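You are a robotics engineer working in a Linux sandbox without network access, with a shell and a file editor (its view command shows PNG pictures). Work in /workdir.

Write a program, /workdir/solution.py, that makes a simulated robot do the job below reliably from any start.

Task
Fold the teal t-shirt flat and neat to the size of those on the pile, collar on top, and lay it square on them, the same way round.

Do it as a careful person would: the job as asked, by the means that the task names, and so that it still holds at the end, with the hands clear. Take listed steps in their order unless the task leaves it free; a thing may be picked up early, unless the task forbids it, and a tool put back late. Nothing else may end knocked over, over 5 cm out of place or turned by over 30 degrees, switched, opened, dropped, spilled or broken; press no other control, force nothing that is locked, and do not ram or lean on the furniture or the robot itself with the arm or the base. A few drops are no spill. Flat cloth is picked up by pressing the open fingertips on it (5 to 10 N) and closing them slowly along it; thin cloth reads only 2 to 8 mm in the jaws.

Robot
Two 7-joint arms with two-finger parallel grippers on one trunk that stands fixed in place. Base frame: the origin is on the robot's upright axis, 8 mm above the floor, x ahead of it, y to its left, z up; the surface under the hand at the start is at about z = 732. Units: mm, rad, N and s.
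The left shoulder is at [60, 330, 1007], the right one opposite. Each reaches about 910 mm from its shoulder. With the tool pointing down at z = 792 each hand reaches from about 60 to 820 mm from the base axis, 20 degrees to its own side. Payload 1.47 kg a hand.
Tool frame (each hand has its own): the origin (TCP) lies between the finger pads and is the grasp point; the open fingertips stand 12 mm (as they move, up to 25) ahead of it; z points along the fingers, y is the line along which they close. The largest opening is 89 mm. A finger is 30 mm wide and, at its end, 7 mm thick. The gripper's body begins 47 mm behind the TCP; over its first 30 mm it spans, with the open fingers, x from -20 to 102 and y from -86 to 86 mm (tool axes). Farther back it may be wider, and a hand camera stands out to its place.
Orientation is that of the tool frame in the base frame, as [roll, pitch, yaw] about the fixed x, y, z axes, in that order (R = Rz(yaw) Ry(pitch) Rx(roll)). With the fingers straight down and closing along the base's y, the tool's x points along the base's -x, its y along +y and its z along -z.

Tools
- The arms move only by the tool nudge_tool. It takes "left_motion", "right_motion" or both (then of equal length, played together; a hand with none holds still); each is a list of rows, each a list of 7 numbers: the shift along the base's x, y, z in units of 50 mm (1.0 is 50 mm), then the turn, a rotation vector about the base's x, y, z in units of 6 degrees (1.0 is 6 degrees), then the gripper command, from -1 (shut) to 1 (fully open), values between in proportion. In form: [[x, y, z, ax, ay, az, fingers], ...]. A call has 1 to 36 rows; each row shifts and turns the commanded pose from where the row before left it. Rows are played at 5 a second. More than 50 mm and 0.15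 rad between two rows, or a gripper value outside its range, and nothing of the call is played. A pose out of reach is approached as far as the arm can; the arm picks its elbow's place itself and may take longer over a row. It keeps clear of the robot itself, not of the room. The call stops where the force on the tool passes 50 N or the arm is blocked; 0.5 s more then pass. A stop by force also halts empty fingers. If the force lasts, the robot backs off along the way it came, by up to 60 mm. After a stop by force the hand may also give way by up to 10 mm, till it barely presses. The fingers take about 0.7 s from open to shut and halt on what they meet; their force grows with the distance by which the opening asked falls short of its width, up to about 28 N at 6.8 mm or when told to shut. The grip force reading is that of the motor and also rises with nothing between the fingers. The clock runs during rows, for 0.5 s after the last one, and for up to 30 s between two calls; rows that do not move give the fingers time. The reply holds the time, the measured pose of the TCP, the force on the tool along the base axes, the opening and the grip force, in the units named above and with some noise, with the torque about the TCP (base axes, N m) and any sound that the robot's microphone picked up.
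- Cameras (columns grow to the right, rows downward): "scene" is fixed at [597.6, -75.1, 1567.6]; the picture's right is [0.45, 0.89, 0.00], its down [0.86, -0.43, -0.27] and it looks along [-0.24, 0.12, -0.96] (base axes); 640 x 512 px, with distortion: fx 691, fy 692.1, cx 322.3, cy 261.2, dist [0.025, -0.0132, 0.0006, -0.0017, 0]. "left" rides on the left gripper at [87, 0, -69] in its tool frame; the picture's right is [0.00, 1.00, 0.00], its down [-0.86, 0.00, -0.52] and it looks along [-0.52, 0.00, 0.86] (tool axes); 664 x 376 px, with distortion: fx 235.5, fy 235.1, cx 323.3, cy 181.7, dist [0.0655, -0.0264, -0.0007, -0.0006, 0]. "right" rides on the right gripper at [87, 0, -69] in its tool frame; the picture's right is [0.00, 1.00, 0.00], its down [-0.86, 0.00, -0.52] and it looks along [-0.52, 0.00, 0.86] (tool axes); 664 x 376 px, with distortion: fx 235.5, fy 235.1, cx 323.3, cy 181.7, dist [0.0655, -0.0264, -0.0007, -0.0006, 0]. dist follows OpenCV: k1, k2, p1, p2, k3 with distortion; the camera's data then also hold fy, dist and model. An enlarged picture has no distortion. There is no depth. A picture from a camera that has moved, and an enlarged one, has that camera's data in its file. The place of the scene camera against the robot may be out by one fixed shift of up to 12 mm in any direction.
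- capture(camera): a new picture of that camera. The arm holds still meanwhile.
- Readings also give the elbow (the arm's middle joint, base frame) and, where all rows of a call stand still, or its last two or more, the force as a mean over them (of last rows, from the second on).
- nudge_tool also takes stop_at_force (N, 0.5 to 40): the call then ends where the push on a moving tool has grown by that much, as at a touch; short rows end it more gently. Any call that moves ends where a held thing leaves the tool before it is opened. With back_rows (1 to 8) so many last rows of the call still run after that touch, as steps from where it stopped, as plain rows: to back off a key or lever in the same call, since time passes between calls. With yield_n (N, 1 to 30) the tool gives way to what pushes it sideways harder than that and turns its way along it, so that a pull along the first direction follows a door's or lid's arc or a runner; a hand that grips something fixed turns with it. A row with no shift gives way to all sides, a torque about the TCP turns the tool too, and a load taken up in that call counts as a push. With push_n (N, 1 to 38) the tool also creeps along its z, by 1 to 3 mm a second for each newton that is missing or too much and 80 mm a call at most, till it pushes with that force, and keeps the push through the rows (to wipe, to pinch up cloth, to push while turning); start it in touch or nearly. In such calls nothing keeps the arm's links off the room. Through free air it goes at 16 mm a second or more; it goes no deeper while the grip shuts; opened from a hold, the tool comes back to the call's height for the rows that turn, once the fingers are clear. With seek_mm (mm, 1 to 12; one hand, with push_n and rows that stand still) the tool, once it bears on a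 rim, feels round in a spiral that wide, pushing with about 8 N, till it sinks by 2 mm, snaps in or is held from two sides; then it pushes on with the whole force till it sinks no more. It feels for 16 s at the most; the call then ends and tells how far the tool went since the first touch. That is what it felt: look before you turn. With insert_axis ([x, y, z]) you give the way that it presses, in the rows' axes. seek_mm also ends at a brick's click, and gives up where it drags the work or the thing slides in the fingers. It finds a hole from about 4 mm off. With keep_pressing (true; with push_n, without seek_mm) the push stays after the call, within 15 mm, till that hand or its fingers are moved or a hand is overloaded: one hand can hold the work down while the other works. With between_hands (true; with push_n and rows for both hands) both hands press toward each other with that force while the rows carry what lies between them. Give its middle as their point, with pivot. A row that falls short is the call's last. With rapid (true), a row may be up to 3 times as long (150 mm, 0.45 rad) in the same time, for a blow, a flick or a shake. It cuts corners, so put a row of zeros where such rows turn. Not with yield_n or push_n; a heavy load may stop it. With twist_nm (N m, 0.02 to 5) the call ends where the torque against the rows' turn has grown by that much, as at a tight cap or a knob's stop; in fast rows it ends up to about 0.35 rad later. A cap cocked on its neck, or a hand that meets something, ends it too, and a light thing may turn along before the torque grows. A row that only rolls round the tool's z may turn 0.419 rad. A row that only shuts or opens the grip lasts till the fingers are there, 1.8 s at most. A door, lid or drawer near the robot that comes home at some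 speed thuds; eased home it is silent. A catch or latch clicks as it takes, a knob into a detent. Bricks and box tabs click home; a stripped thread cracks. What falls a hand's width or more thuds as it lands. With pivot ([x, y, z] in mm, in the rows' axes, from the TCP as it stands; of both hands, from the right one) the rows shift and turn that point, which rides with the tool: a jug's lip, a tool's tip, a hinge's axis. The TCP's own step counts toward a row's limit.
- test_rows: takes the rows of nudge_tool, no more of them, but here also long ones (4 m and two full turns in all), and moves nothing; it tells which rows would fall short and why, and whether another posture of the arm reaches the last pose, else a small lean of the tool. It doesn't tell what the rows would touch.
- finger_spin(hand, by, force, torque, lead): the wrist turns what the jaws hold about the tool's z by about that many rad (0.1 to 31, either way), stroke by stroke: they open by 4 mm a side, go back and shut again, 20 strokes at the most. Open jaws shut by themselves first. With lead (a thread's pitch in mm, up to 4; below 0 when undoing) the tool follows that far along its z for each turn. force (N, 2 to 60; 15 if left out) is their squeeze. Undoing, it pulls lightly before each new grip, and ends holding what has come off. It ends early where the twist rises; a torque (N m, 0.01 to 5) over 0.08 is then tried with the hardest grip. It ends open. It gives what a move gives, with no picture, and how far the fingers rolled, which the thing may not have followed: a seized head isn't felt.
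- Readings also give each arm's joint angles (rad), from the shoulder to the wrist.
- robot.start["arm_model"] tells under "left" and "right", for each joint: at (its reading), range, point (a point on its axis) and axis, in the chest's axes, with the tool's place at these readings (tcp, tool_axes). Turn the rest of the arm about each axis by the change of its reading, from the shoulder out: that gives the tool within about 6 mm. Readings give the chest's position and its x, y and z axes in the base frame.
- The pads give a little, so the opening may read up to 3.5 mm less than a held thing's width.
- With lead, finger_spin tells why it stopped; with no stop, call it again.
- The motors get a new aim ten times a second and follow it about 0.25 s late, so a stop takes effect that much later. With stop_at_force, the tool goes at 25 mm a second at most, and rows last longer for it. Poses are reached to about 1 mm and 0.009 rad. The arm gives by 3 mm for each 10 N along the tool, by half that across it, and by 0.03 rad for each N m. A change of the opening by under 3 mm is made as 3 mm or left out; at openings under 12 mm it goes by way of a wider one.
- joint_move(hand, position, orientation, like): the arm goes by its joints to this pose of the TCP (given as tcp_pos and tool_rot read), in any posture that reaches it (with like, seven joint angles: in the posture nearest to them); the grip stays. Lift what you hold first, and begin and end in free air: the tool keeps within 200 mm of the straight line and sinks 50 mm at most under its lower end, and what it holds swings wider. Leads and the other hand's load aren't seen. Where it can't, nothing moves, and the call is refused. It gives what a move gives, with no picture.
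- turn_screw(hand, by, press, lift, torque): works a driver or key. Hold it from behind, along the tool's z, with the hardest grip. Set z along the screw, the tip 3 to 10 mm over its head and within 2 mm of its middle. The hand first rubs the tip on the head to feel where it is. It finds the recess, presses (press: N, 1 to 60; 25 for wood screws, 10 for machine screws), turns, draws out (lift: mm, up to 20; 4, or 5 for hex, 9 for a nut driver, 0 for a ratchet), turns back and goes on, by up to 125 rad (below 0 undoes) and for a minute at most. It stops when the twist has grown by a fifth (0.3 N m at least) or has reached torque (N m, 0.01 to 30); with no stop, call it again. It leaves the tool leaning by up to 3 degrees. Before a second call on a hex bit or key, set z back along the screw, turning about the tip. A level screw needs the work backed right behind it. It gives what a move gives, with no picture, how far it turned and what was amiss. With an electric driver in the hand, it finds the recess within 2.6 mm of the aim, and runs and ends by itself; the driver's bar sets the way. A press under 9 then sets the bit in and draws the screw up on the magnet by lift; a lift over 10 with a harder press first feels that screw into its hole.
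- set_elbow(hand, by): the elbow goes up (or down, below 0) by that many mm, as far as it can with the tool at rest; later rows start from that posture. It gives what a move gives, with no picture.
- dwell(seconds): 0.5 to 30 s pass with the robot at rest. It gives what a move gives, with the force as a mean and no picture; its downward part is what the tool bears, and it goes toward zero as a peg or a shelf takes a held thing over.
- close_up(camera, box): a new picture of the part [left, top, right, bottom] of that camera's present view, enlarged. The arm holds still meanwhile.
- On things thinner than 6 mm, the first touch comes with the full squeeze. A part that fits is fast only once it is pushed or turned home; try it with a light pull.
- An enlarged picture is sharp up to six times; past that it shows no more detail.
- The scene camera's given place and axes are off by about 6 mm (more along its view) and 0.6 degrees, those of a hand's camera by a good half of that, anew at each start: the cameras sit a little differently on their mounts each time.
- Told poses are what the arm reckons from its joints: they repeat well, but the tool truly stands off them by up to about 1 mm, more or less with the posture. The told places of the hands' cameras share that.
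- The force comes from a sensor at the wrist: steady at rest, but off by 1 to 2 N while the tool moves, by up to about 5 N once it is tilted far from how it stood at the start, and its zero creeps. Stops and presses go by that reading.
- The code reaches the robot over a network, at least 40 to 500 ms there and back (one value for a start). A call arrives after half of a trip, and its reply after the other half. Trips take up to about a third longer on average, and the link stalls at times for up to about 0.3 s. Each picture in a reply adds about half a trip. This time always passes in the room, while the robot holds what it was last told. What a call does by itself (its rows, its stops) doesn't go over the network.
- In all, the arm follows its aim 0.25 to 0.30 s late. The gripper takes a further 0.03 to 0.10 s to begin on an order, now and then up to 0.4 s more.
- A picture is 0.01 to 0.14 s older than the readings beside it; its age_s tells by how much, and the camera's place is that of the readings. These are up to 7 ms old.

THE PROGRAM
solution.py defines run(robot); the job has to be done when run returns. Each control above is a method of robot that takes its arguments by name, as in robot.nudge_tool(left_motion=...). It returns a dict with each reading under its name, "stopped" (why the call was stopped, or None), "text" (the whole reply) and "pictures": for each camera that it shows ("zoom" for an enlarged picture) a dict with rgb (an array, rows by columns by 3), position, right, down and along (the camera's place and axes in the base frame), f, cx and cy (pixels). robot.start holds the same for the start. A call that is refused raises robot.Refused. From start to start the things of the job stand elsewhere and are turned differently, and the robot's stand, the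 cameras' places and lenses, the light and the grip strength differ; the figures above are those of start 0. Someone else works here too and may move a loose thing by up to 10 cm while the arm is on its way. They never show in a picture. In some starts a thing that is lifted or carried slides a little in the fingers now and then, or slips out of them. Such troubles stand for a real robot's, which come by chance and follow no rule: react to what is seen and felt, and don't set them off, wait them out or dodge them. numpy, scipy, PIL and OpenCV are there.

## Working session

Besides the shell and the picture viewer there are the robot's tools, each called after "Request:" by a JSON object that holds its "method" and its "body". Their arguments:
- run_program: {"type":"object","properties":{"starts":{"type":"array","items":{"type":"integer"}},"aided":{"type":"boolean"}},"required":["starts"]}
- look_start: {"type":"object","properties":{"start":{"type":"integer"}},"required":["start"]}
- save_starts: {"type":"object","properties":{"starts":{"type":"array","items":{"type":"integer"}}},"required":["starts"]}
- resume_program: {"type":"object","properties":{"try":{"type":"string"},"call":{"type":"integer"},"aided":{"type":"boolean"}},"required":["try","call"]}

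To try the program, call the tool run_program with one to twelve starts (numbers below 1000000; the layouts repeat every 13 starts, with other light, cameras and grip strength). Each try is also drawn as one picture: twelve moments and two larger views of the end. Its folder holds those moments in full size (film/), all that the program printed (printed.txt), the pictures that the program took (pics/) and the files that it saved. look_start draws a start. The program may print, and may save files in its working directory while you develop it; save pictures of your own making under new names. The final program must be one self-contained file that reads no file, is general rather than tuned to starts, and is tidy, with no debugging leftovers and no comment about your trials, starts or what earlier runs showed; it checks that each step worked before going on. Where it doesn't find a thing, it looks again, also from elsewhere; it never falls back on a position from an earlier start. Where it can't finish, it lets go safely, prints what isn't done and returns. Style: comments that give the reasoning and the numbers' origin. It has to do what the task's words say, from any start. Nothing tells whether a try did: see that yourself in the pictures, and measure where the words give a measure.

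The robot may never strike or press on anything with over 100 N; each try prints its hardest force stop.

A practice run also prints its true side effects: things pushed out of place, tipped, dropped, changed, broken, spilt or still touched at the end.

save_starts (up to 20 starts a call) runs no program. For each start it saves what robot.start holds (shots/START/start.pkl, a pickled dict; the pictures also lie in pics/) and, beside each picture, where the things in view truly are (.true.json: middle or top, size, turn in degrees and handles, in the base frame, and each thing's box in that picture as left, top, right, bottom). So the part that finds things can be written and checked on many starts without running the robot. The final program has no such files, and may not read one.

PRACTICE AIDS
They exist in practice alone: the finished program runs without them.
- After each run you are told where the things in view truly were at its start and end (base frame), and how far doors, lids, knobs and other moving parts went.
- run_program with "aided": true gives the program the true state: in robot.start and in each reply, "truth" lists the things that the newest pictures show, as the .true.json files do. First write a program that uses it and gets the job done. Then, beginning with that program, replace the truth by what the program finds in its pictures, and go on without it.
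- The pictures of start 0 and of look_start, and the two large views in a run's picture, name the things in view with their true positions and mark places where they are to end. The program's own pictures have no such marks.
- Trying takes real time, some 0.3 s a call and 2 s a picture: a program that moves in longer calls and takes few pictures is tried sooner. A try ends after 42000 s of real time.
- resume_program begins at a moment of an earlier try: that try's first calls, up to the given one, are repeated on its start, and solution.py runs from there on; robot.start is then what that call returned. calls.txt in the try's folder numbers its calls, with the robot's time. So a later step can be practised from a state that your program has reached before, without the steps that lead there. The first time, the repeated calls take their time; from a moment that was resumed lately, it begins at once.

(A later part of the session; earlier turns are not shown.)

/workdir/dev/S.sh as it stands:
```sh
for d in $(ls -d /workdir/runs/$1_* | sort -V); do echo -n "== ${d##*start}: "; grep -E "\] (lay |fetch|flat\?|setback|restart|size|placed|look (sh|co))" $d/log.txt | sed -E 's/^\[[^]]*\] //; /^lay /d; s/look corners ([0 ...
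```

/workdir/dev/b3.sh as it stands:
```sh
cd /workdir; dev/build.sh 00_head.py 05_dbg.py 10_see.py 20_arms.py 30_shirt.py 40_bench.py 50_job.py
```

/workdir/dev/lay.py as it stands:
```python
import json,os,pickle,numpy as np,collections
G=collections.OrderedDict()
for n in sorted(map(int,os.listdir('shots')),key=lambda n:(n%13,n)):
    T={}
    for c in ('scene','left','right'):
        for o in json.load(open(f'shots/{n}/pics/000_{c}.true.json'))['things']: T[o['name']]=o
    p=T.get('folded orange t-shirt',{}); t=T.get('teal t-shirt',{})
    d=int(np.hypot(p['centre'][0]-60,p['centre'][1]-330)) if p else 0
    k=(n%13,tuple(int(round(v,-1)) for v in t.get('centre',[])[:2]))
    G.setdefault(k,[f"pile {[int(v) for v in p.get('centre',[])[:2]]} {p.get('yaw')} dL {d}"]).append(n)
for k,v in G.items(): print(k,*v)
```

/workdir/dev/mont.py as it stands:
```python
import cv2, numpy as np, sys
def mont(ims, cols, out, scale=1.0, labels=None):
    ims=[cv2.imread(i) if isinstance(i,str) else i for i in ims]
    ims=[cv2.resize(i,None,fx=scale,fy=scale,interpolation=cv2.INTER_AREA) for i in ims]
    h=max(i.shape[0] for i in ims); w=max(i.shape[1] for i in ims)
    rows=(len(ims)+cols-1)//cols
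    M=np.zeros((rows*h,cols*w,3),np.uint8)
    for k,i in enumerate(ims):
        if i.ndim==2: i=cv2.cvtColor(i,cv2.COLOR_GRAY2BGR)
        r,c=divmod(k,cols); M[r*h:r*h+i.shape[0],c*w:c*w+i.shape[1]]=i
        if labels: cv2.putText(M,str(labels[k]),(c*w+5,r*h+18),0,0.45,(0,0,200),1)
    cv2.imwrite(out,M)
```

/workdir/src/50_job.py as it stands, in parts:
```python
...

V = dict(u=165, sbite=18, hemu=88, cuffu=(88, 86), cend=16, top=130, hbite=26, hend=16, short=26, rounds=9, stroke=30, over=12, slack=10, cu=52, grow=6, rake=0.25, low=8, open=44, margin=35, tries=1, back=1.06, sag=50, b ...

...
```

```bash
cd /workdir && sed -i 's/short=26, rounds=9,/short=26, rounds=12,/; s/margin=35, tries=1,/margin=35, tries=2,/' src/50_job.py && bash dev/b3.sh && python3 dev/lay.py | cut -c1-150
```

```text
1642 solution.py
(0, (540, 30)) pile [463, -245] -102.0 dL 702 0 65
(0, (410, -260)) pile [330, -532] -102.0 dL 903 13
(0, (480, -10)) pile [407, -289] -102.0 dL 709 26 39 52 78
(1, (580, -70)) pile [546, -301] -60.0 dL 796 1 14 27 40 53 66 79
(2, (320, -820)) pile [] None dL 0 2 15 67 80
(2, (610, -70)) pile [506, -448] -109.0 dL 896 28 41 54 93 106
(3, (380, -60)) pile [446, -394] -98.0 dL 820 3 16 42 55 68 81
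(3, (530, -10)) pile [596, -344] -98.0 dL 861 29
(4, (580, 60)) pile [639, -298] -101.0 dL 854 4 17 30 43 56 69 82
(5, (570, -110)) pile [534, -350] -83.0 dL 828 5 18 31 44 57 70 83
(6, (510, -10)) pile [471, -217] -106.0 dL 684 6 19 32 45 58 71 84
(7, (520, -60)) pile [613, -346] -68.0 dL 873 7 20 33 46 59 72 85
(8, (640, 20)) pile [712, -269] -72.0 dL 885 8 21 34 47 60 73 86
(9, (590, 20)) pile [541, -379] -70.0 dL 856 9 61 87
(9, (690, 20)) pile [641, -381] -70.0 dL 918 22 48 74
(9, (640, -30)) pile [590, -430] -70.0 dL 926 35
(10, (640, -220)) pile [629, -524] -97.0 dL 1026 10 36 62
(10, (680, -440)) pile [450, -646] -142.0 dL 1051 23 49 88 101
(10, (570, -10)) pile [553, -314] -97.0 dL 811 75
(11, (520, 140)) pile [533, -142] -79.0 dL 668 11 24 37 50 63 76 89
(12, (540, 50)) pile [557, -343] -83.0 dL 836 12 25 38 51 64 77 90
```

Request:
{"method": "run_program", "body": {"starts": [23,49,10,36,8,13,1,4,5,6,9,26], "aided": true}}

```text
start 23: the program ran to its end; ended at 380 s after 169 calls; force stops 0; side effects: none; picture: runs/029_start23/film.png
truly, at the start (base frame, mm): teal t-shirt middle [677.0, -442.0, 756.0], its own corners (two of the hem, then the upper outer ends) [[681.0, -461.0, 732.0], [712.0, -402.0, 732.0], [732.0, -364.0, 736.0], [649.0, -537.0, 732.0]], the middle of its top edge [775.0, -382.0, 732.0], 24% lying open; folded orange t-shirt middle [450.0, -646.0, 762.0], turned -142.0 degrees; folded white t-shirt middle [459.0, -652.0, 741.0], turned -144.0 degrees
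truly, at the end (base frame, mm): teal t-shirt middle [590.0, -400.0, 746.0], its own corners (two of the hem, then the upper outer ends) [[571.0, -506.0, 737.0], [550.0, -442.0, 741.0], [472.0, -405.0, 742.0], [567.0, -406.0, 747.0]], the middle of its top edge [538.0, -476.0, 758.0], 24% lying open; folded orange t-shirt middle [450.0, -646.0, 762.0], turned -142.0 degrees; folded white t-shirt middle [459.0, -653.0, 741.0], turned -144.0 degrees
Not done: the folded shirt is not the size and shape of the others

start 49: the program ran to its end; ended at 458 s after 192 calls; force stops 0; side effects: none; picture: runs/029_start49/film.png
truly, at the start (base frame, mm): teal t-shirt middle [677.0, -442.0, 767.0], its own corners (two of the hem, then the upper outer ends) [[681.0, -461.0, 742.0], [712.0, -402.0, 743.0], [732.0, -364.0, 747.0], [649.0, -537.0, 742.0]], the middle of its top edge [775.0, -382.0, 743.0], 24% lying open; folded orange t-shirt middle [450.0, -646.0, 772.0], turned -142.0 degrees; folded white t-shirt middle [459.0, -652.0, 751.0], turned -144.0 degrees
truly, at the end (base frame, mm): teal t-shirt middle [654.0, -295.0, 745.0], its own corners (two of the hem, then the upper outer ends) [[557.0, -537.0, 746.0], [409.0, -330.0, 753.0], [643.0, -110.0, 680.0], [723.0, -215.0, 763.0]], the middle of its top edge [822.0, -195.0, 743.0], 72% lying open
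Not done: the hands cannot fold the side in as it lies

start 10: the program ran to its end; ended at 200 s after 94 calls; force stops 0; side effects: none; picture: runs/029_start10/film.png
truly, at the start (base frame, mm): teal t-shirt middle [645.0, -219.0, 758.0], its own corners (two of the hem, then the upper outer ends) [[661.0, -230.0, 734.0], [642.0, -166.0, 734.0], [629.0, -126.0, 738.0], [692.0, -306.0, 734.0]], the middle of its top edge [672.0, -108.0, 734.0], 24% lying open; folded orange t-shirt middle [629.0, -524.0, 764.0], turned -97.0 degrees; folded white t-shirt middle [639.0, -523.0, 743.0], turned -100.0 degrees
truly, at the end (base frame, mm): teal t-shirt middle [613.0, -518.0, 787.0], its own corners (two of the hem, then the upper outer ends) [[683.0, -486.0, 784.0], [680.0, -556.0, 786.0], [669.0, -516.0, 792.0], [623.0, -554.0, 792.0]], the middle of its top edge [734.0, -527.0, 776.0], 29% lying open; folded orange t-shirt middle [628.0, -527.0, 764.0], turned -96.0 degrees; folded white t-shirt middle [639.0, -523.0, 743.0], turned -99.0 degrees

start 36: the program ran to its end; ended at 482 s after 209 calls; force stops 0; side effects: none; picture: runs/029_start36/film.png
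truly, at the start (base frame, mm): teal t-shirt middle [645.0, -219.0, 757.0], its own corners (two of the hem, then the upper outer ends) [[661.0, -230.0, 732.0], [642.0, -166.0, 732.0], [629.0, -126.0, 736.0], [692.0, -306.0, 732.0]], the middle of its top edge [672.0, -108.0, 733.0], 24% lying open; folded orange t-shirt middle [629.0, -524.0, 762.0], turned -97.0 degrees; folded white t-shirt middle [639.0, -523.0, 741.0], turned -100.0 degrees
truly, at the end (base frame, mm): teal t-shirt middle [618.0, -523.0, 785.0], its own corners (two of the hem, then the upper outer ends) [[698.0, -499.0, 779.0], [700.0, -564.0, 782.0], [638.0, -475.0, 781.0], [645.0, -567.0, 786.0]], the middle of its top edge [732.0, -542.0, 774.0], 28% lying open; folded orange t-shirt middle [628.0, -530.0, 762.0], turned -95.0 degrees; folded white t-shirt middle [639.0, -523.0, 741.0], turned -99.0 degrees

start 8: the program ran to its end; ended at 267 s after 112 calls; force stops 0; side effects: none; picture: runs/029_start8/film.png
truly, at the start (base frame, mm): teal t-shirt middle [640.0, 20.0, 759.0], its own corners (two of the hem, then the upper outer ends) [[655.0, 9.0, 735.0], [638.0, 73.0, 735.0], [626.0, 114.0, 739.0], [684.0, -69.0, 735.0]], the middle of its top edge [670.0, 131.0, 735.0], 24% lying open; folded orange t-shirt middle [712.0, -269.0, 765.0], turned -72.0 degrees; folded white t-shirt middle [721.0, -257.0, 744.0], turned -75.0 degrees
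truly, at the end (base frame, mm): teal t-shirt middle [695.0, -275.0, 789.0], its own corners (two of the hem, then the upper outer ends) [[741.0, -183.0, 781.0], [713.0, -273.0, 787.0], [738.0, -222.0, 783.0], [726.0, -311.0, 790.0]], the middle of its top edge [814.0, -239.0, 779.0], 29% lying open; folded orange t-shirt middle [712.0, -269.0, 765.0], turned -72.0 degrees; folded white t-shirt middle [721.0, -257.0, 744.0], turned -75.0 degrees

start 13: the program ran to its end; ended at 229 s after 110 calls; force stops 0; side effects: none; picture: runs/029_start13/film.png
truly, at the start (base frame, mm): teal t-shirt middle [408.0, -256.0, 776.0], its own corners (two of the hem, then the upper outer ends) [[420.0, -271.0, 751.0], [419.0, -204.0, 751.0], [418.0, -162.0, 755.0], [429.0, -353.0, 751.0]], the middle of its top edge [464.0, -156.0, 751.0], 24% lying open; folded orange t-shirt middle [330.0, -532.0, 781.0], turned -102.0 degrees; folded white t-shirt middle [339.0, -535.0, 760.0], turned -104.0 degrees
truly, at the end (base frame, mm): teal t-shirt middle [313.0, -529.0, 804.0], its own corners (two of the hem, then the upper outer ends) [[390.0, -518.0, 801.0], [374.0, -577.0, 800.0], [349.0, -487.0, 802.0], [337.0, -565.0, 802.0]], the middle of its top edge [431.0, -548.0, 793.0], 28% lying open; folded orange t-shirt middle [330.0, -532.0, 781.0], turned -102.0 degrees; folded white t-shirt middle [339.0, -535.0, 760.0], turned -104.0 degrees

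start 1: the program ran to its end; ended at 237 s after 108 calls; force stops 0; side effects: none; picture: runs/029_start1/film.png
truly, at the start (base frame, mm): teal t-shirt middle [583.0, -67.0, 766.0], its own corners (two of the hem, then the upper outer ends) [[602.0, -67.0, 742.0], [549.0, -26.0, 742.0], [516.0, 0.0, 746.0], [671.0, -112.0, 741.0]], the middle of its top edge [541.0, 40.0, 742.0], 24% lying open; folded orange t-shirt middle [546.0, -301.0, 772.0], turned -60.0 degrees; folded white t-shirt middle [552.0, -295.0, 751.0], turned -62.0 degrees
truly, at the end (base frame, mm): teal t-shirt middle [541.0, -308.0, 796.0], its own corners (two of the hem, then the upper outer ends) [[590.0, -236.0, 787.0], [624.0, -304.0, 791.0], [514.0, -332.0, 787.0], [587.0, -322.0, 795.0]], the middle of its top edge [649.0, -262.0, 784.0], 28% lying open; folded orange t-shirt middle [546.0, -301.0, 772.0], turned -60.0 degrees; folded white t-shirt middle [552.0, -295.0, 751.0], turned -62.0 degrees

start 4: the program ran to its end; ended at 257 s after 100 calls; force stops 0; side effects: none; picture: runs/029_start4/film.png
truly, at the start (base frame, mm): teal t-shirt middle [581.0, 59.0, 761.0], its own corners (two of the hem, then the upper outer ends) [[600.0, 58.0, 737.0], [549.0, 102.0, 737.0], [517.0, 129.0, 741.0], [667.0, 10.0, 737.0]], the middle of its top edge [544.0, 168.0, 737.0], 24% lying open; folded orange t-shirt middle [639.0, -298.0, 767.0], turned -101.0 degrees
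truly, at the end (base frame, mm): teal t-shirt middle [623.0, -295.0, 790.0], its own corners (two of the hem, then the upper outer ends) [[706.0, -264.0, 783.0], [682.0, -345.0, 782.0], [665.0, -258.0, 787.0], [631.0, -306.0, 788.0]], the middle of its top edge [744.0, -324.0, 779.0], 30% lying open; folded orange t-shirt middle [639.0, -298.0, 767.0], turned -101.0 degrees; folded white t-shirt middle [648.0, -296.0, 746.0], turned -104.0 degrees

start 5: the program ran to its end; ended at 190 s after 95 calls; force stops 0; side effects: none; picture: runs/029_start5/film.png
truly, at the start (base frame, mm): teal t-shirt middle [573.0, -106.0, 757.0], its own corners (two of the hem, then the upper outer ends) [[589.0, -116.0, 732.0], [568.0, -53.0, 732.0], [554.0, -13.0, 736.0], [622.0, -192.0, 732.0]], the middle of its top edge [597.0, 6.0, 733.0], 24% lying open; folded orange t-shirt middle [534.0, -350.0, 762.0], turned -83.0 degrees; folded white t-shirt middle [545.0, -343.0, 741.0], turned -85.0 degrees
truly, at the end (base frame, mm): teal t-shirt middle [521.0, -352.0, 785.0], its own corners (two of the hem, then the upper outer ends) [[601.0, -296.0, 781.0], [604.0, -371.0, 780.0], [498.0, -358.0, 778.0], [536.0, -367.0, 784.0]], the middle of its top edge [639.0, -349.0, 775.0], 28% lying open; folded orange t-shirt middle [534.0, -350.0, 762.0], turned -83.0 degrees; folded white t-shirt middle [545.0, -343.0, 741.0], turned -85.0 degrees

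start 6: the program ran to its end; ended at 199 s after 102 calls; force stops 0; side effects: none; picture: runs/029_start6/film.png
truly, at the start (base frame, mm): teal t-shirt middle [510.0, -10.0, 762.0], its own corners (two of the hem, then the upper outer ends) [[528.0, -14.0, 737.0], [487.0, 38.0, 737.0], [460.0, 71.0, 741.0], [585.0, -74.0, 737.0]], the middle of its top edge [494.0, 104.0, 737.0], 24% lying open; folded orange t-shirt middle [471.0, -217.0, 767.0], turned -106.0 degrees; folded white t-shirt middle [480.0, -214.0, 746.0], turned -108.0 degrees
truly, at the end (base frame, mm): teal t-shirt middle [461.0, -212.0, 790.0], its own corners (two of the hem, then the upper outer ends) [[549.0, -190.0, 783.0], [518.0, -256.0, 785.0], [506.0, -190.0, 787.0], [468.0, -263.0, 791.0]], the middle of its top edge [576.0, -238.0, 779.0], 27% lying open; folded orange t-shirt middle [471.0, -217.0, 767.0], turned -106.0 degrees; folded white t-shirt middle [480.0, -214.0, 746.0], turned -108.0 degrees

start 9: the program ran to its end; ended at 213 s after 101 calls; force stops 0; side effects: none; picture: runs/029_start9/film.png
truly, at the start (base frame, mm): teal t-shirt middle [586.0, 18.0, 761.0], its own corners (two of the hem, then the upper outer ends) [[605.0, 16.0, 736.0], [557.0, 63.0, 736.0], [527.0, 92.0, 740.0], [669.0, -36.0, 736.0]], the middle of its top edge [556.0, 129.0, 736.0], 24% lying open; folded orange t-shirt middle [541.0, -379.0, 766.0], turned -70.0 degrees; folded white t-shirt middle [549.0, -371.0, 745.0], turned -73.0 degrees
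truly, at the end (base frame, mm): teal t-shirt middle [529.0, -384.0, 789.0], its own corners (two of the hem, then the upper outer ends) [[592.0, -324.0, 786.0], [620.0, -382.0, 789.0], [510.0, -358.0, 784.0], [556.0, -399.0, 786.0]], the middle of its top edge [641.0, -352.0, 778.0], 29% lying open; folded orange t-shirt middle [541.0, -379.0, 766.0], turned -70.0 degrees; folded white t-shirt middle [549.0, -371.0, 745.0], turned -73.0 degrees

start 26: the program ran to its end; ended at 184 s after 91 calls; force stops 0; side effects: none; picture: runs/029_start26/film.png
truly, at the start (base frame, mm): teal t-shirt middle [485.0, -14.0, 766.0], its own corners (two of the hem, then the upper outer ends) [[497.0, -28.0, 742.0], [496.0, 39.0, 742.0], [495.0, 81.0, 746.0], [506.0, -110.0, 742.0]], the middle of its top edge [542.0, 87.0, 742.0], 24% lying open; folded orange t-shirt middle [407.0, -289.0, 772.0], turned -102.0 degrees; folded white t-shirt middle [417.0, -292.0, 751.0], turned -104.0 degrees
truly, at the end (base frame, mm): teal t-shirt middle [395.0, -286.0, 794.0], its own corners (two of the hem, then the upper outer ends) [[475.0, -252.0, 791.0], [461.0, -335.0, 791.0], [408.0, -273.0, 787.0], [419.0, -321.0, 794.0]], the middle of its top edge [508.0, -310.0, 784.0], 29% lying open; folded orange t-shirt middle [407.0, -289.0, 772.0], turned -102.0 degrees; folded white t-shirt middle [417.0, -292.0, 751.0], turned -104.0 degrees
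```

```bash
cd /workdir; bash dev/S.sh 029; python3 dev/z.py '029_*' 'placed|xside' 0.5 6; cat dev/z.py dev/tp.py dev/tz.py
```

```text
== 1: C99 C105 (18,11) S (8.44,215) S (5.5,21) S (4.74,19) [191,222] 0.92 [190,222] 0.92 placed [-102,-111] [106,122] 0.85 [197,231] 0.9 
== 4: C106 C135 (5.8,9.26) S (3.69,27) S (3.6,25) [188,234] 0.93 [189,236] 0.93 placed [-100,-122] [100,122] 0.91 [198,245] 0.91 
== 5: C106 C133 (4.53,3.15) S (2.9,11) [197,217] 0.92 [195,224] 0.92 placed [-100,-113] [105,116] 0.87 [205,228] 0.87 
== 6: C96 C137 (3.69,31) S (2.37,8.98) !jaws caught too little [180,436] 0.92 !folded shirt is not th [179,224] 0.93 [181,224] 0.92 placed [-95,-115] [92,114] 0.92 [186,230] 0.92 
== 8: C104 C131 (8.6,663) S (3.13,125) !jaws caught too little !shirt no longer lies f !a side is not folded a [198,242] 0.87 [206,237] 0.86 placed [-96,-122] [101,121] 0.89 [199,242] 0.89 
== 9: C96 C129 (9.88,0.0) S (3.21,5.43) !jaws caught too little !shirt no longer lies f [204,223] 0.91 [200,221] 0.92 placed [-101,-117] [105,114] 0.89 [206,231] 0.89 
== 10: C101 C127 (8.05,13) S (2.97,44) [189,230] 0.9 [190,238] 0.89 placed [-103,-119] [94,119] 0.87 [197,237] 0.88 
== 13: C101 C133 (6.93,2.5) S (3.61,0.5) S (3.71,0.0) !jaws caught too little !a side is not folded a [184,234] 0.95 [187,233] 0.94 placed [-98,-123] [92,115] 0.9 [190,238] 0.9 
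== 23: F C94 C133 (3.28,978) S (1.79,241) restart the hands cannot fold the shi F C68 C109 C134 (6.74,984) S (1.5,197) [180,204] 0.9 !folded shirt is not th restart the folded shirt is not the s 
== 26: C102 C139 (4.66,0.0) S (3.23,5.02) [195,227] 0.9 [196,228] 0.91 placed [-98,-116] [104,116] 0.88 [202,232] 0.89 
== 36: C97 C133 (7.49,12) S (2.41,63) restart the hands cannot fold the shi C70 C76 C125 (10,414) C83 C105 C136 (2.06,69) S (2.75,21) [191,218] 0.95 [192,221] 0.94 placed [-105,-112] [102,113] 0.9 [206,224] 0.9 
== 49: F C84 C100 !stopped in row 2 (left C126 (7.0,901) C130 (4.74,983) S (3.0,226) !a side is not folded a restart the hands cannot fold the sid C77 C109 C133 (3.77,990) S (4.36,797) S (2.74,193) !a side is not folded a restart the hands cannot fold the sid 
import sys,glob,re,os; sys.path.insert(0,'/workdir/dev')
from mont import *
# z.py 'run dir glob' regex scale cols
fs=[f for d in sorted(glob.glob('/workdir/runs/'+sys.argv[1]),key=lambda d:(d.split('/')[-1][:3],int(re.findall(r'start(\d+)',d)[0]))) for f in sorted(glob.glob(d+'/z*.jpg')) if re.search(sys.argv[2],os.path.basename(f))]
mont(fs,int(sys.argv[4]),'/workdir/view/o.png',float(sys.argv[3]),[f.split('/')[-2].replace('start','')+' '+os.path.basename(f)[1:-4] for f in fs])
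import sys,re,glob,numpy as np
np.set_printoptions(precision=0,suppress=True,linewidth=200)
for f in sorted(glob.glob(f'/workdir/runs/{sys.argv[1]}/log.txt'),key=lambda d:int(re.findall(r'start(\d+)',d)[0])):
    z=None
    for l in open(f):
        if '] felt' in l and z is None: z=float(l.split()[-1])
        m=re.search(r'truth ('+sys.argv[2]+r') (\{.*)',l)
        if m:
            t=eval(m.group(2)); c=np.array(t['centre']); n=np.array(t['neck']); a=(n-c)[:2]; a/=np.linalg.norm(a); R=np.array([[a[1],-a[0],0],[a[0],a[1],0],[0,0,1]])
            o=lambda p:((np.array(p)-[c[0],c[1],z or 734])@R.T).round().astype(int).tolist()
            print(f.split('/')[-2][9:],m.group(1)[:5],'cz',int(c[2]-(z or 734)),'top',int(t['top_z']-(z or 734)),'neck',o(n)[1:],'cor',*sorted(o(t['corners']),key=lambda p:(p[1]>0,p[0])),'hem',*o(t['own_corners'][:2]))
import sys,re,glob
for d in sys.argv[1:]:
  for f in sorted(glob.glob(f'/workdir/runs/{d}/log.txt'),key=lambda d:int(re.findall(r'start(\d+)',d)[0])):
    out=[]; z=None
    for l in open(f):
        if '] felt' in l and z is None: z=float(l.split()[-1])
        m=re.search(r'truth (\S+) (\{.*)',l)
        if m:
            t=eval(m.group(2)); k=[k for k in t if 'open' in k][0]; out.append(f"{m.group(1)[:6]}:{t['top_z']-(z or 734):.0f}/{t[k]}")
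    print(f.split('/')[-2],' '.join(out[2:] if z else out))
```

View /workdir/view/o.png

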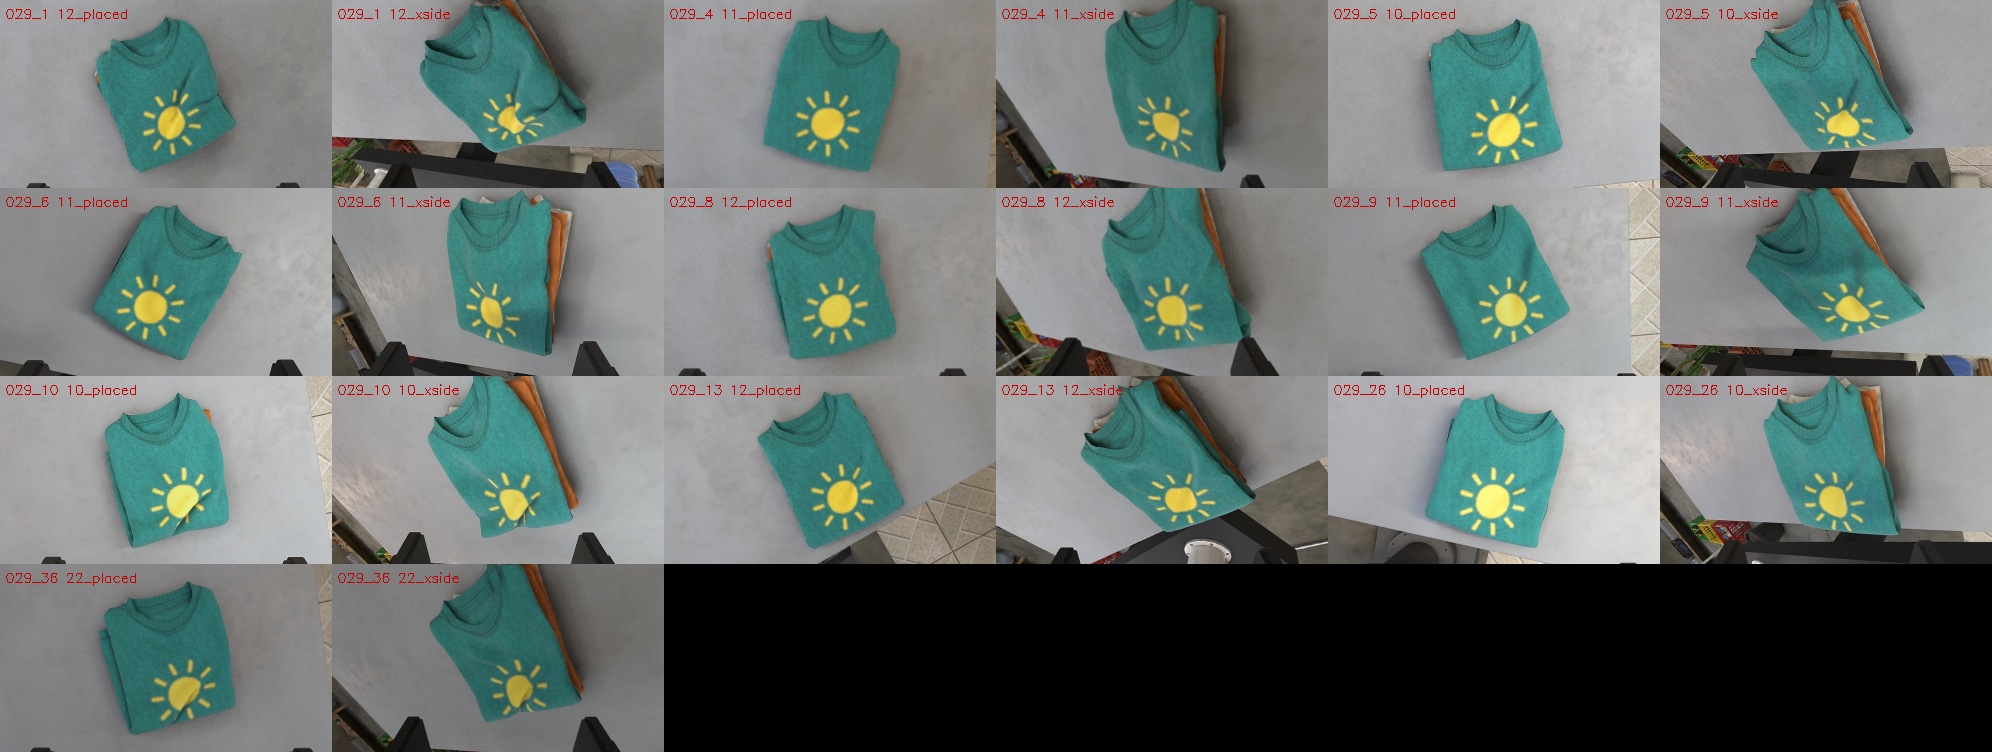

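```bash
cd /workdir && python3 dev/tp.py '029_*' 'placed'; python3 dev/tz.py '029_*' | cut -c1-330
```

```text
1 place cz 55 top 83 neck [117, 43] cor [-84, -102, 63] [100, -74, 64] [-87, 101, 62] [75, 109, 48] hem [-47, 73, 46] [29, 78, 50]
4 place cz 54 top 77 neck [124, 43] cor [-88, -98, 53] [100, -89, 64] [-91, 113, 47] [84, 125, 43] hem [-49, 73, 47] [35, 69, 46]
5 place cz 53 top 75 neck [118, 44] cor [-88, -100, 55] [110, -76, 47] [-87, 104, 60] [67, 126, 47] hem [-54, 81, 50] [21, 82, 49]
6 place cz 53 top 74 neck [118, 43] cor [-90, -93, 56] [89, -97, 46] [-75, 115, 45] [88, 114, 50] hem [-41, 81, 47] [30, 65, 49]
8 place cz 55 top 82 neck [124, 45] cor [-91, -90, 61] [95, -87, 50] [-84, 114, 45] [97, 121, 46] hem [-75, 71, 47] [3, 18, 53]
9 place cz 53 top 76 neck [116, 43] cor [-92, -96, 65] [107, -85, 55] [-93, 105, 64] [78, 121, 50] hem [-40, 77, 51] [23, 88, 54]
10 place cz 53 top 82 neck [121, 43] cor [-94, -92, 57] [82, -94, 54] [-85, 107, 48] [78, 121, 46] hem [-37, 67, 51] [33, 70, 53]
13 place cz 54 top 76 neck [120, 43] cor [-91, -95, 62] [87, -99, 47] [-86, 120, 51] [87, 113, 47] hem [-23, 74, 51] [38, 68, 50]
26 place cz 52 top 74 neck [116, 43] cor [-93, -94, 55] [103, -91, 57] [-87, 107, 44] [81, 112, 53] hem [-50, 71, 50] [34, 75, 50]
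36 place cz 53 top 83 neck [116, 43] cor [-85, -96, 59] [97, -82, 50] [-91, 97, 58] [82, 109, 58] hem [-37, 75, 48] [27, 88, 51]
029_start1 corner:43/0.68 corner:23/0.74 should:27/0.85 should:25/0.91 should:26/0.92 side1:30/0.71 side-1:32/0.51 half:41/0.27 spun:40/0.28 placed:83/0.28
029_start4 corner:42/0.74 corner:24/0.94 should:21/0.97 should:19/0.96 side1:27/0.74 side-1:31/0.52 half:36/0.29 spun:34/0.3 placed:77/0.3
029_start5 corner:40/0.73 corner:23/0.9 should:21/0.98 side1:24/0.74 side-1:37/0.55 half:38/0.28 spun:33/0.29 placed:76/0.28
029_start6 corner:49/0.67 corner:20/0.95 should:20/0.98 side1:26/0.73 side-1:28/0.51 again:26/0.52 again:33/0.27 spun:33/0.28 placed:75/0.27
029_start8 corner:49/0.71 corner:21/0.9 should:20/0.97 side1:26/0.74 again:26/0.74 again:47/0.55 again:46/0.5 half:48/0.3 spun:44/0.3 placed:82/0.29
029_start9 corner:33/0.67 corner:30/0.89 should:19/0.99 again:19/0.98 again:22/0.74 side-1:29/0.55 half:35/0.28 spun:34/0.29 placed:77/0.29
029_start10 corner:41/0.7 corner:25/0.88 should:21/0.95 side1:24/0.72 side-1:36/0.52 half:42/0.28 spun:36/0.29 placed:83/0.29
029_start13 corner:41/0.68 corner:23/0.89 should:20/0.97 should:16/1.0 again:15/1.0 again:21/0.74 side-1:28/0.52 half:31/0.28 spun:30/0.28 placed:76/0.28
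029_start23 fetch:65/0.39 corner:44/0.64 corner:35/0.91 should:23/0.92 side1:29/0.74 side-1:39/0.51 restar:39/0.51 fetch:65/0.31 corner:45/0.47 corner:27/0.75 bring:36/0.75 corner:26/0.91 should:29/0.94 side1:29/0.73 side-1:32/0.5 half:61/0.24
029_start26 corner:40/0.7 corner:22/0.94 should:17/1.0 side1:22/0.76 side-1:40/0.54 half:35/0.28 spun:34/0.29 placed:75/0.29
029_start36 corner:41/0.65 corner:32/0.91 should:26/0.99 side1:31/0.75 side-1:30/0.52 restar:30/0.52 corner:31/0.49 corner:37/0.53 corner:38/0.85 bring:44/0.57 bring:50/0.49 corner:41/0.56 corner:28/0.72 corner:31/0.91 should:19/0.99 side1:28/0.75 side-1:28/0.52 half:37/0.27 spun:34/0.27 placed:84/0.28
029_start49 fetch:69/0.3 corner:40/0.57 corner:36/0.69 bring:32/0.73 bring:36/0.66 corner:34/0.84 corner:33/0.88 should:22/0.94 side1:40/0.75 restar:40/0.75 corner:28/0.53 corner:32/0.74 bring:39/0.73 corner:27/0.89 should:23/0.91 should:20/0.92 side1:29/0.72
```

```bash
cd /workdir && python3 dev/z.py '029_start[234][369]' '.' 0.36 8
```

```text
(no output)
```

View /workdir/view/o.png

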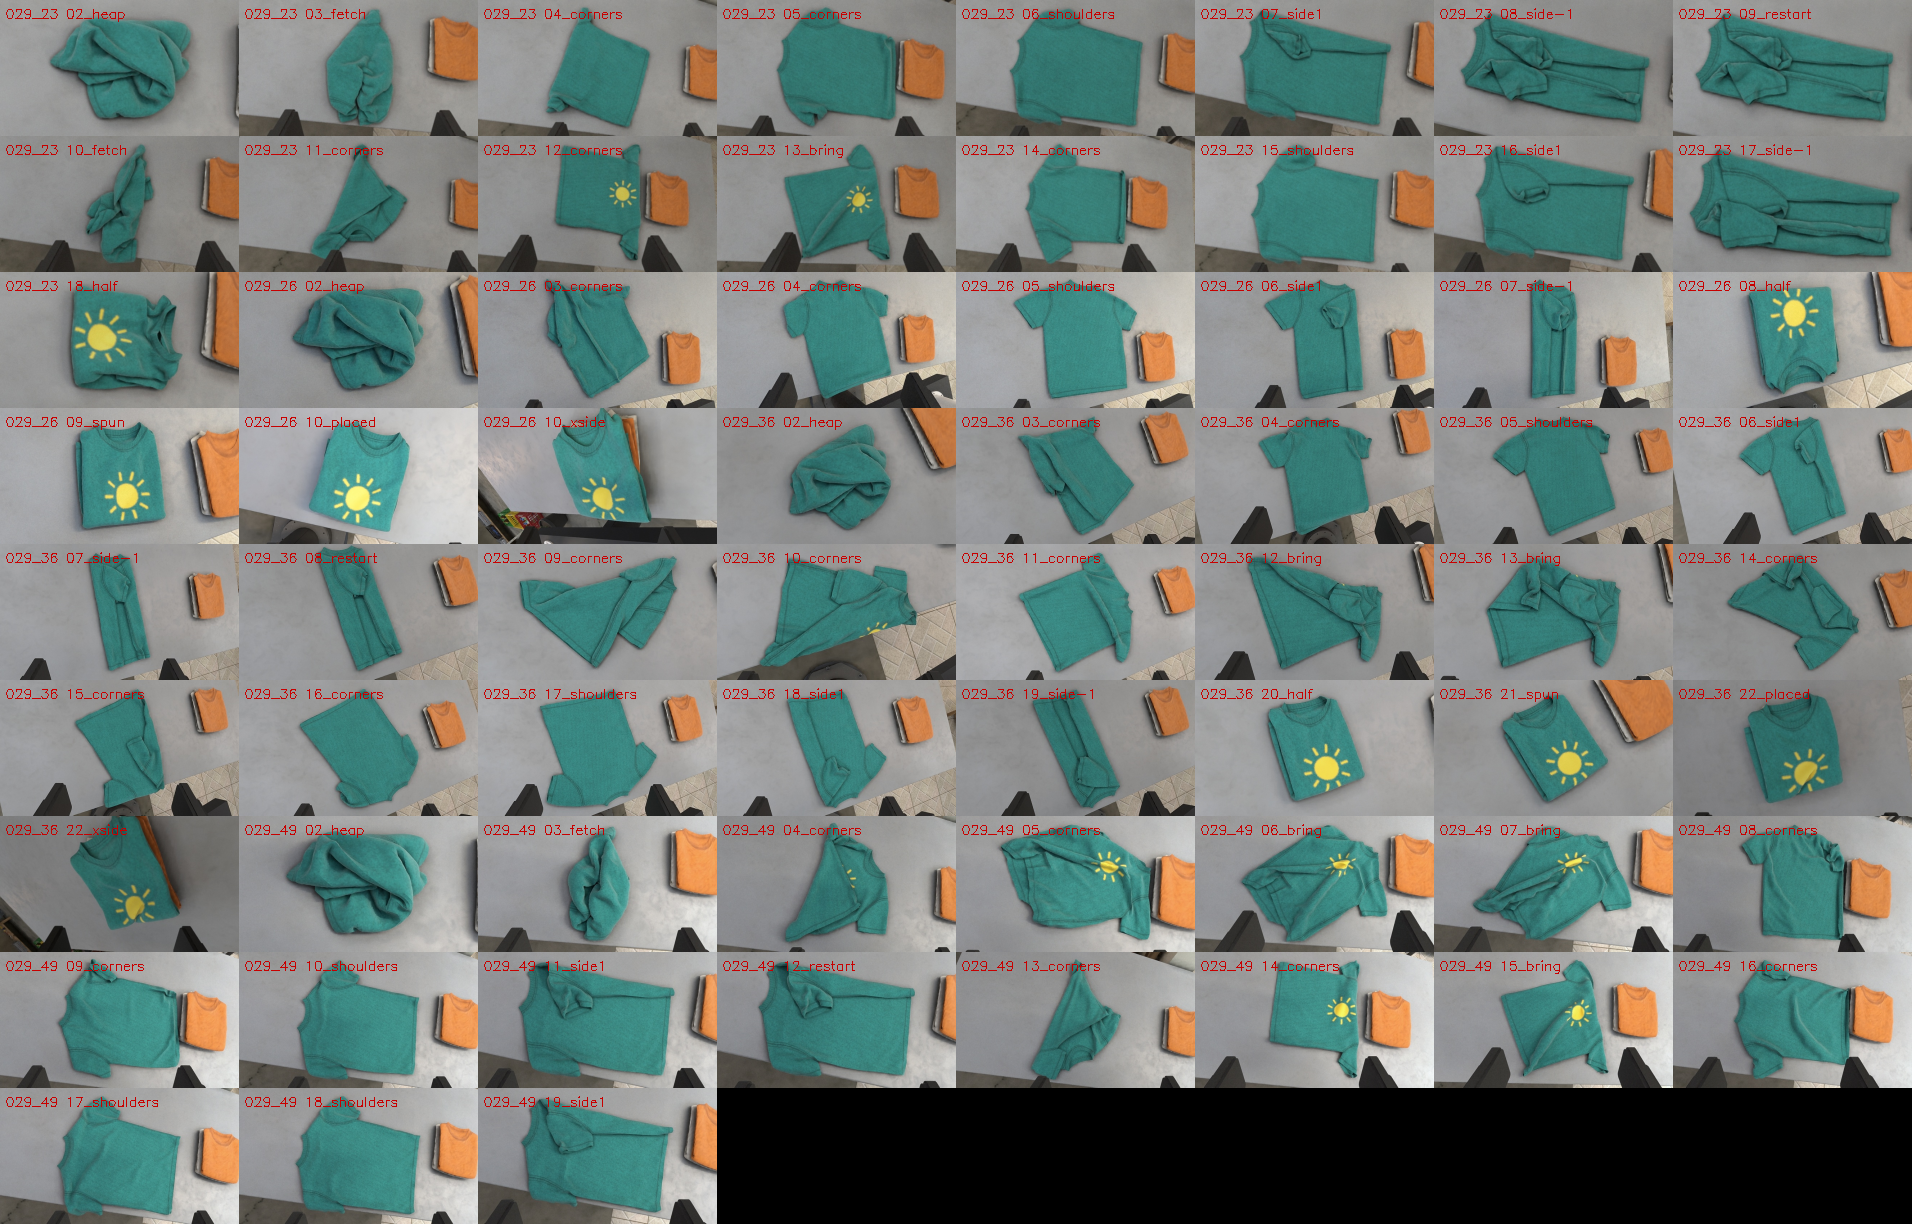

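```bash
cd /workdir; cp -r src old/src_v8; python3 dev/z.py '029_start[1589]' 'spun|placed|xside|side-1|half' 0.62 5; grep -n -E "grips|packet|placed \[|setback" runs/029_start1/log.txt | cut -c1-200; tail -22 runs/029_start1/log.txt | cut -c1-200
```

```text
26:[   30  26.4 c17] grips 0.9 [('left', -37, 0, 0), ('right', -19, 0, 9)]
48:[  546  58.8 c27] grips 1.45 [('left', 53, 0, 0), ('right', -37, 0, 0)]
71:[  782  81.4 c37] grips 0.83 [('left', -18, 0, 3), ('right', -78, 0, 9)]
89:[ 1006 101.6 c45] grips 1.8 [('left', -68, 24, 23), ('right', 33, 6, 8)]
107:[ 1199 120.6 c53] grips 1.55 [('left', -58, 6, 6), ('right', 62, 24, 23)]
125:[ 1356 138.5 c61] grips 1.37 [('right', -4, 0, 30), ('left', -4, 0, 28)]
145:[ 1478 159.2 c71] grips 1.12 [('left', -4, 0, 26), ('right', -4, 0, 28)]
157:[ 1603 173.0 c78] grips 3.2 [('right', 63, 41, 42), ('left', -72, 36, 35)]
185:[ 1903 210.9 c95] packet 221.99 190.0 -5.95
186:[ 1904 210.9 c96] grips 0.85 [('right', 36, 0, 14), ('left', 36, 0, 14)]
200:[ 2112 231.8 c104] placed [-102, -111] [106, 122] 0.85
[ 1903 210.9 c95] pile moved? 0.0 0.0
[ 1903 210.9 c95] size [190, 222] 4.51 2420.0 0.92
[ 1903 210.9 c95] packet 221.99 190.0 -5.95
[ 1904 210.9 c96] grips 0.85 [('right', 36, 0, 14), ('left', 36, 0, 14)]
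[ 1934 215.9 c97]   r 15 [592, -3, 749] w 8.4 F [ 1.1 -0.9  4.5] q [ 0.3  0.8  0.2  1.5  0.1  0.9 -0.3]
[ 1934 215.9 c97]   l 15 [528, 80, 748] w 6.8 F [-1.   1.8  5.1] q [ 0.1  0.4  0.3  2.2 -0.   0.3  1.1]
[ 2029 221.7 c98]   r 22 [459, -418, 974] w 8.0 F [ 0.   0.  -0.8] q [-0.2 -0.1 -0.1  2.   0.2  1.4 -0.9]
[ 2029 221.7 c98]   l 22 [399, -319, 973] w 6.8 F [-0.1  0.  -0.6] q [ 0.8  0.8  0.5  0.9 -0.4  1.2  1.8]
[ 2031 221.7 c99] pile moved? 0.0 16.0
[ 2080 225.1 c100]   r 13 [615, -326, 794] w 8.0 F [-0.9 -0.8  2.5] q [-0.1  0.6  0.   1.7  0.2  1.1 -0.7]
[ 2080 225.1 c100]   l 13 [553, -227, 793] w 6.8 F [-0.5  0.3  2.1] q [ 0.5  1.   0.5  1.1 -0.4  0.9  1.6]
[ 2110 230.0 c101]   r 17 [476, -445, 1152] w 88.8 F [ 0.3  0.  -0.4] q [-0.2 -0.5 -0.2  2.   0.3  1.2 -0. ]
[ 2110 230.0 c101]   l 17 [484, -118, 1135] w 88.4 F [-0.2  0.2 -0.3] q [-0.  -0.1  0.8  1.9  0.5  0.6 -0.2]
[ 2111 231.8 c102]   l 6 [419, 330, 1142] w 88.4 F [-0.3  0.   0. ] q [-0.4 -0.7  0.2  2.1  0.2  1.4 -0.2]
[ 2111 231.8 c102]   r 6 [504, -304, 1141] w 88.8 F [0.3 0.3 0.2] q [-0.1 -0.5  0.1  2.1  0.1  1.1 -0.1]
[ 2112 231.8 c103] look placed 41112.0 2380.0 True
[ 2112 231.8 c103] truth placed {'centre': [541.0, -308.0, 796.0], 'corners': [[414.0, -271.0, 804.0], [512.0, -429.0, 805.0], [671.0, -334.0, 789.0], [600.0, -188.0, 803.0]], 'top_z': 824.0, 'own_cor
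[ 2112 231.8 c104] placed [-102, -111] [106, 122] 0.85
[ 2114 234.5 c105]   r 4 [638, -375, 971] w 88.8 F [-0.2 -0.3 -0.7] q [-0.2  0.7 -0.   0.9  0.3  1.8 -0. ]
[ 2117 237.2 c108]   l 4 [420, 330, 1141] w 88.4 F [-0.2  0.2 -0.3] q [-0.4 -0.6  0.2  2.1  0.2  1.4 -0.2]
[ 2117 237.2 c108]   r 4 [505, -305, 1140] w 88.8 F [ 0.7  0.1 -0.2] q [-0.  -0.4  0.1  2.1  0.1  1.1 -0. ]
[ 2117 237.2 c108] size [197, 231] 2.95 2380.0 0.9
```

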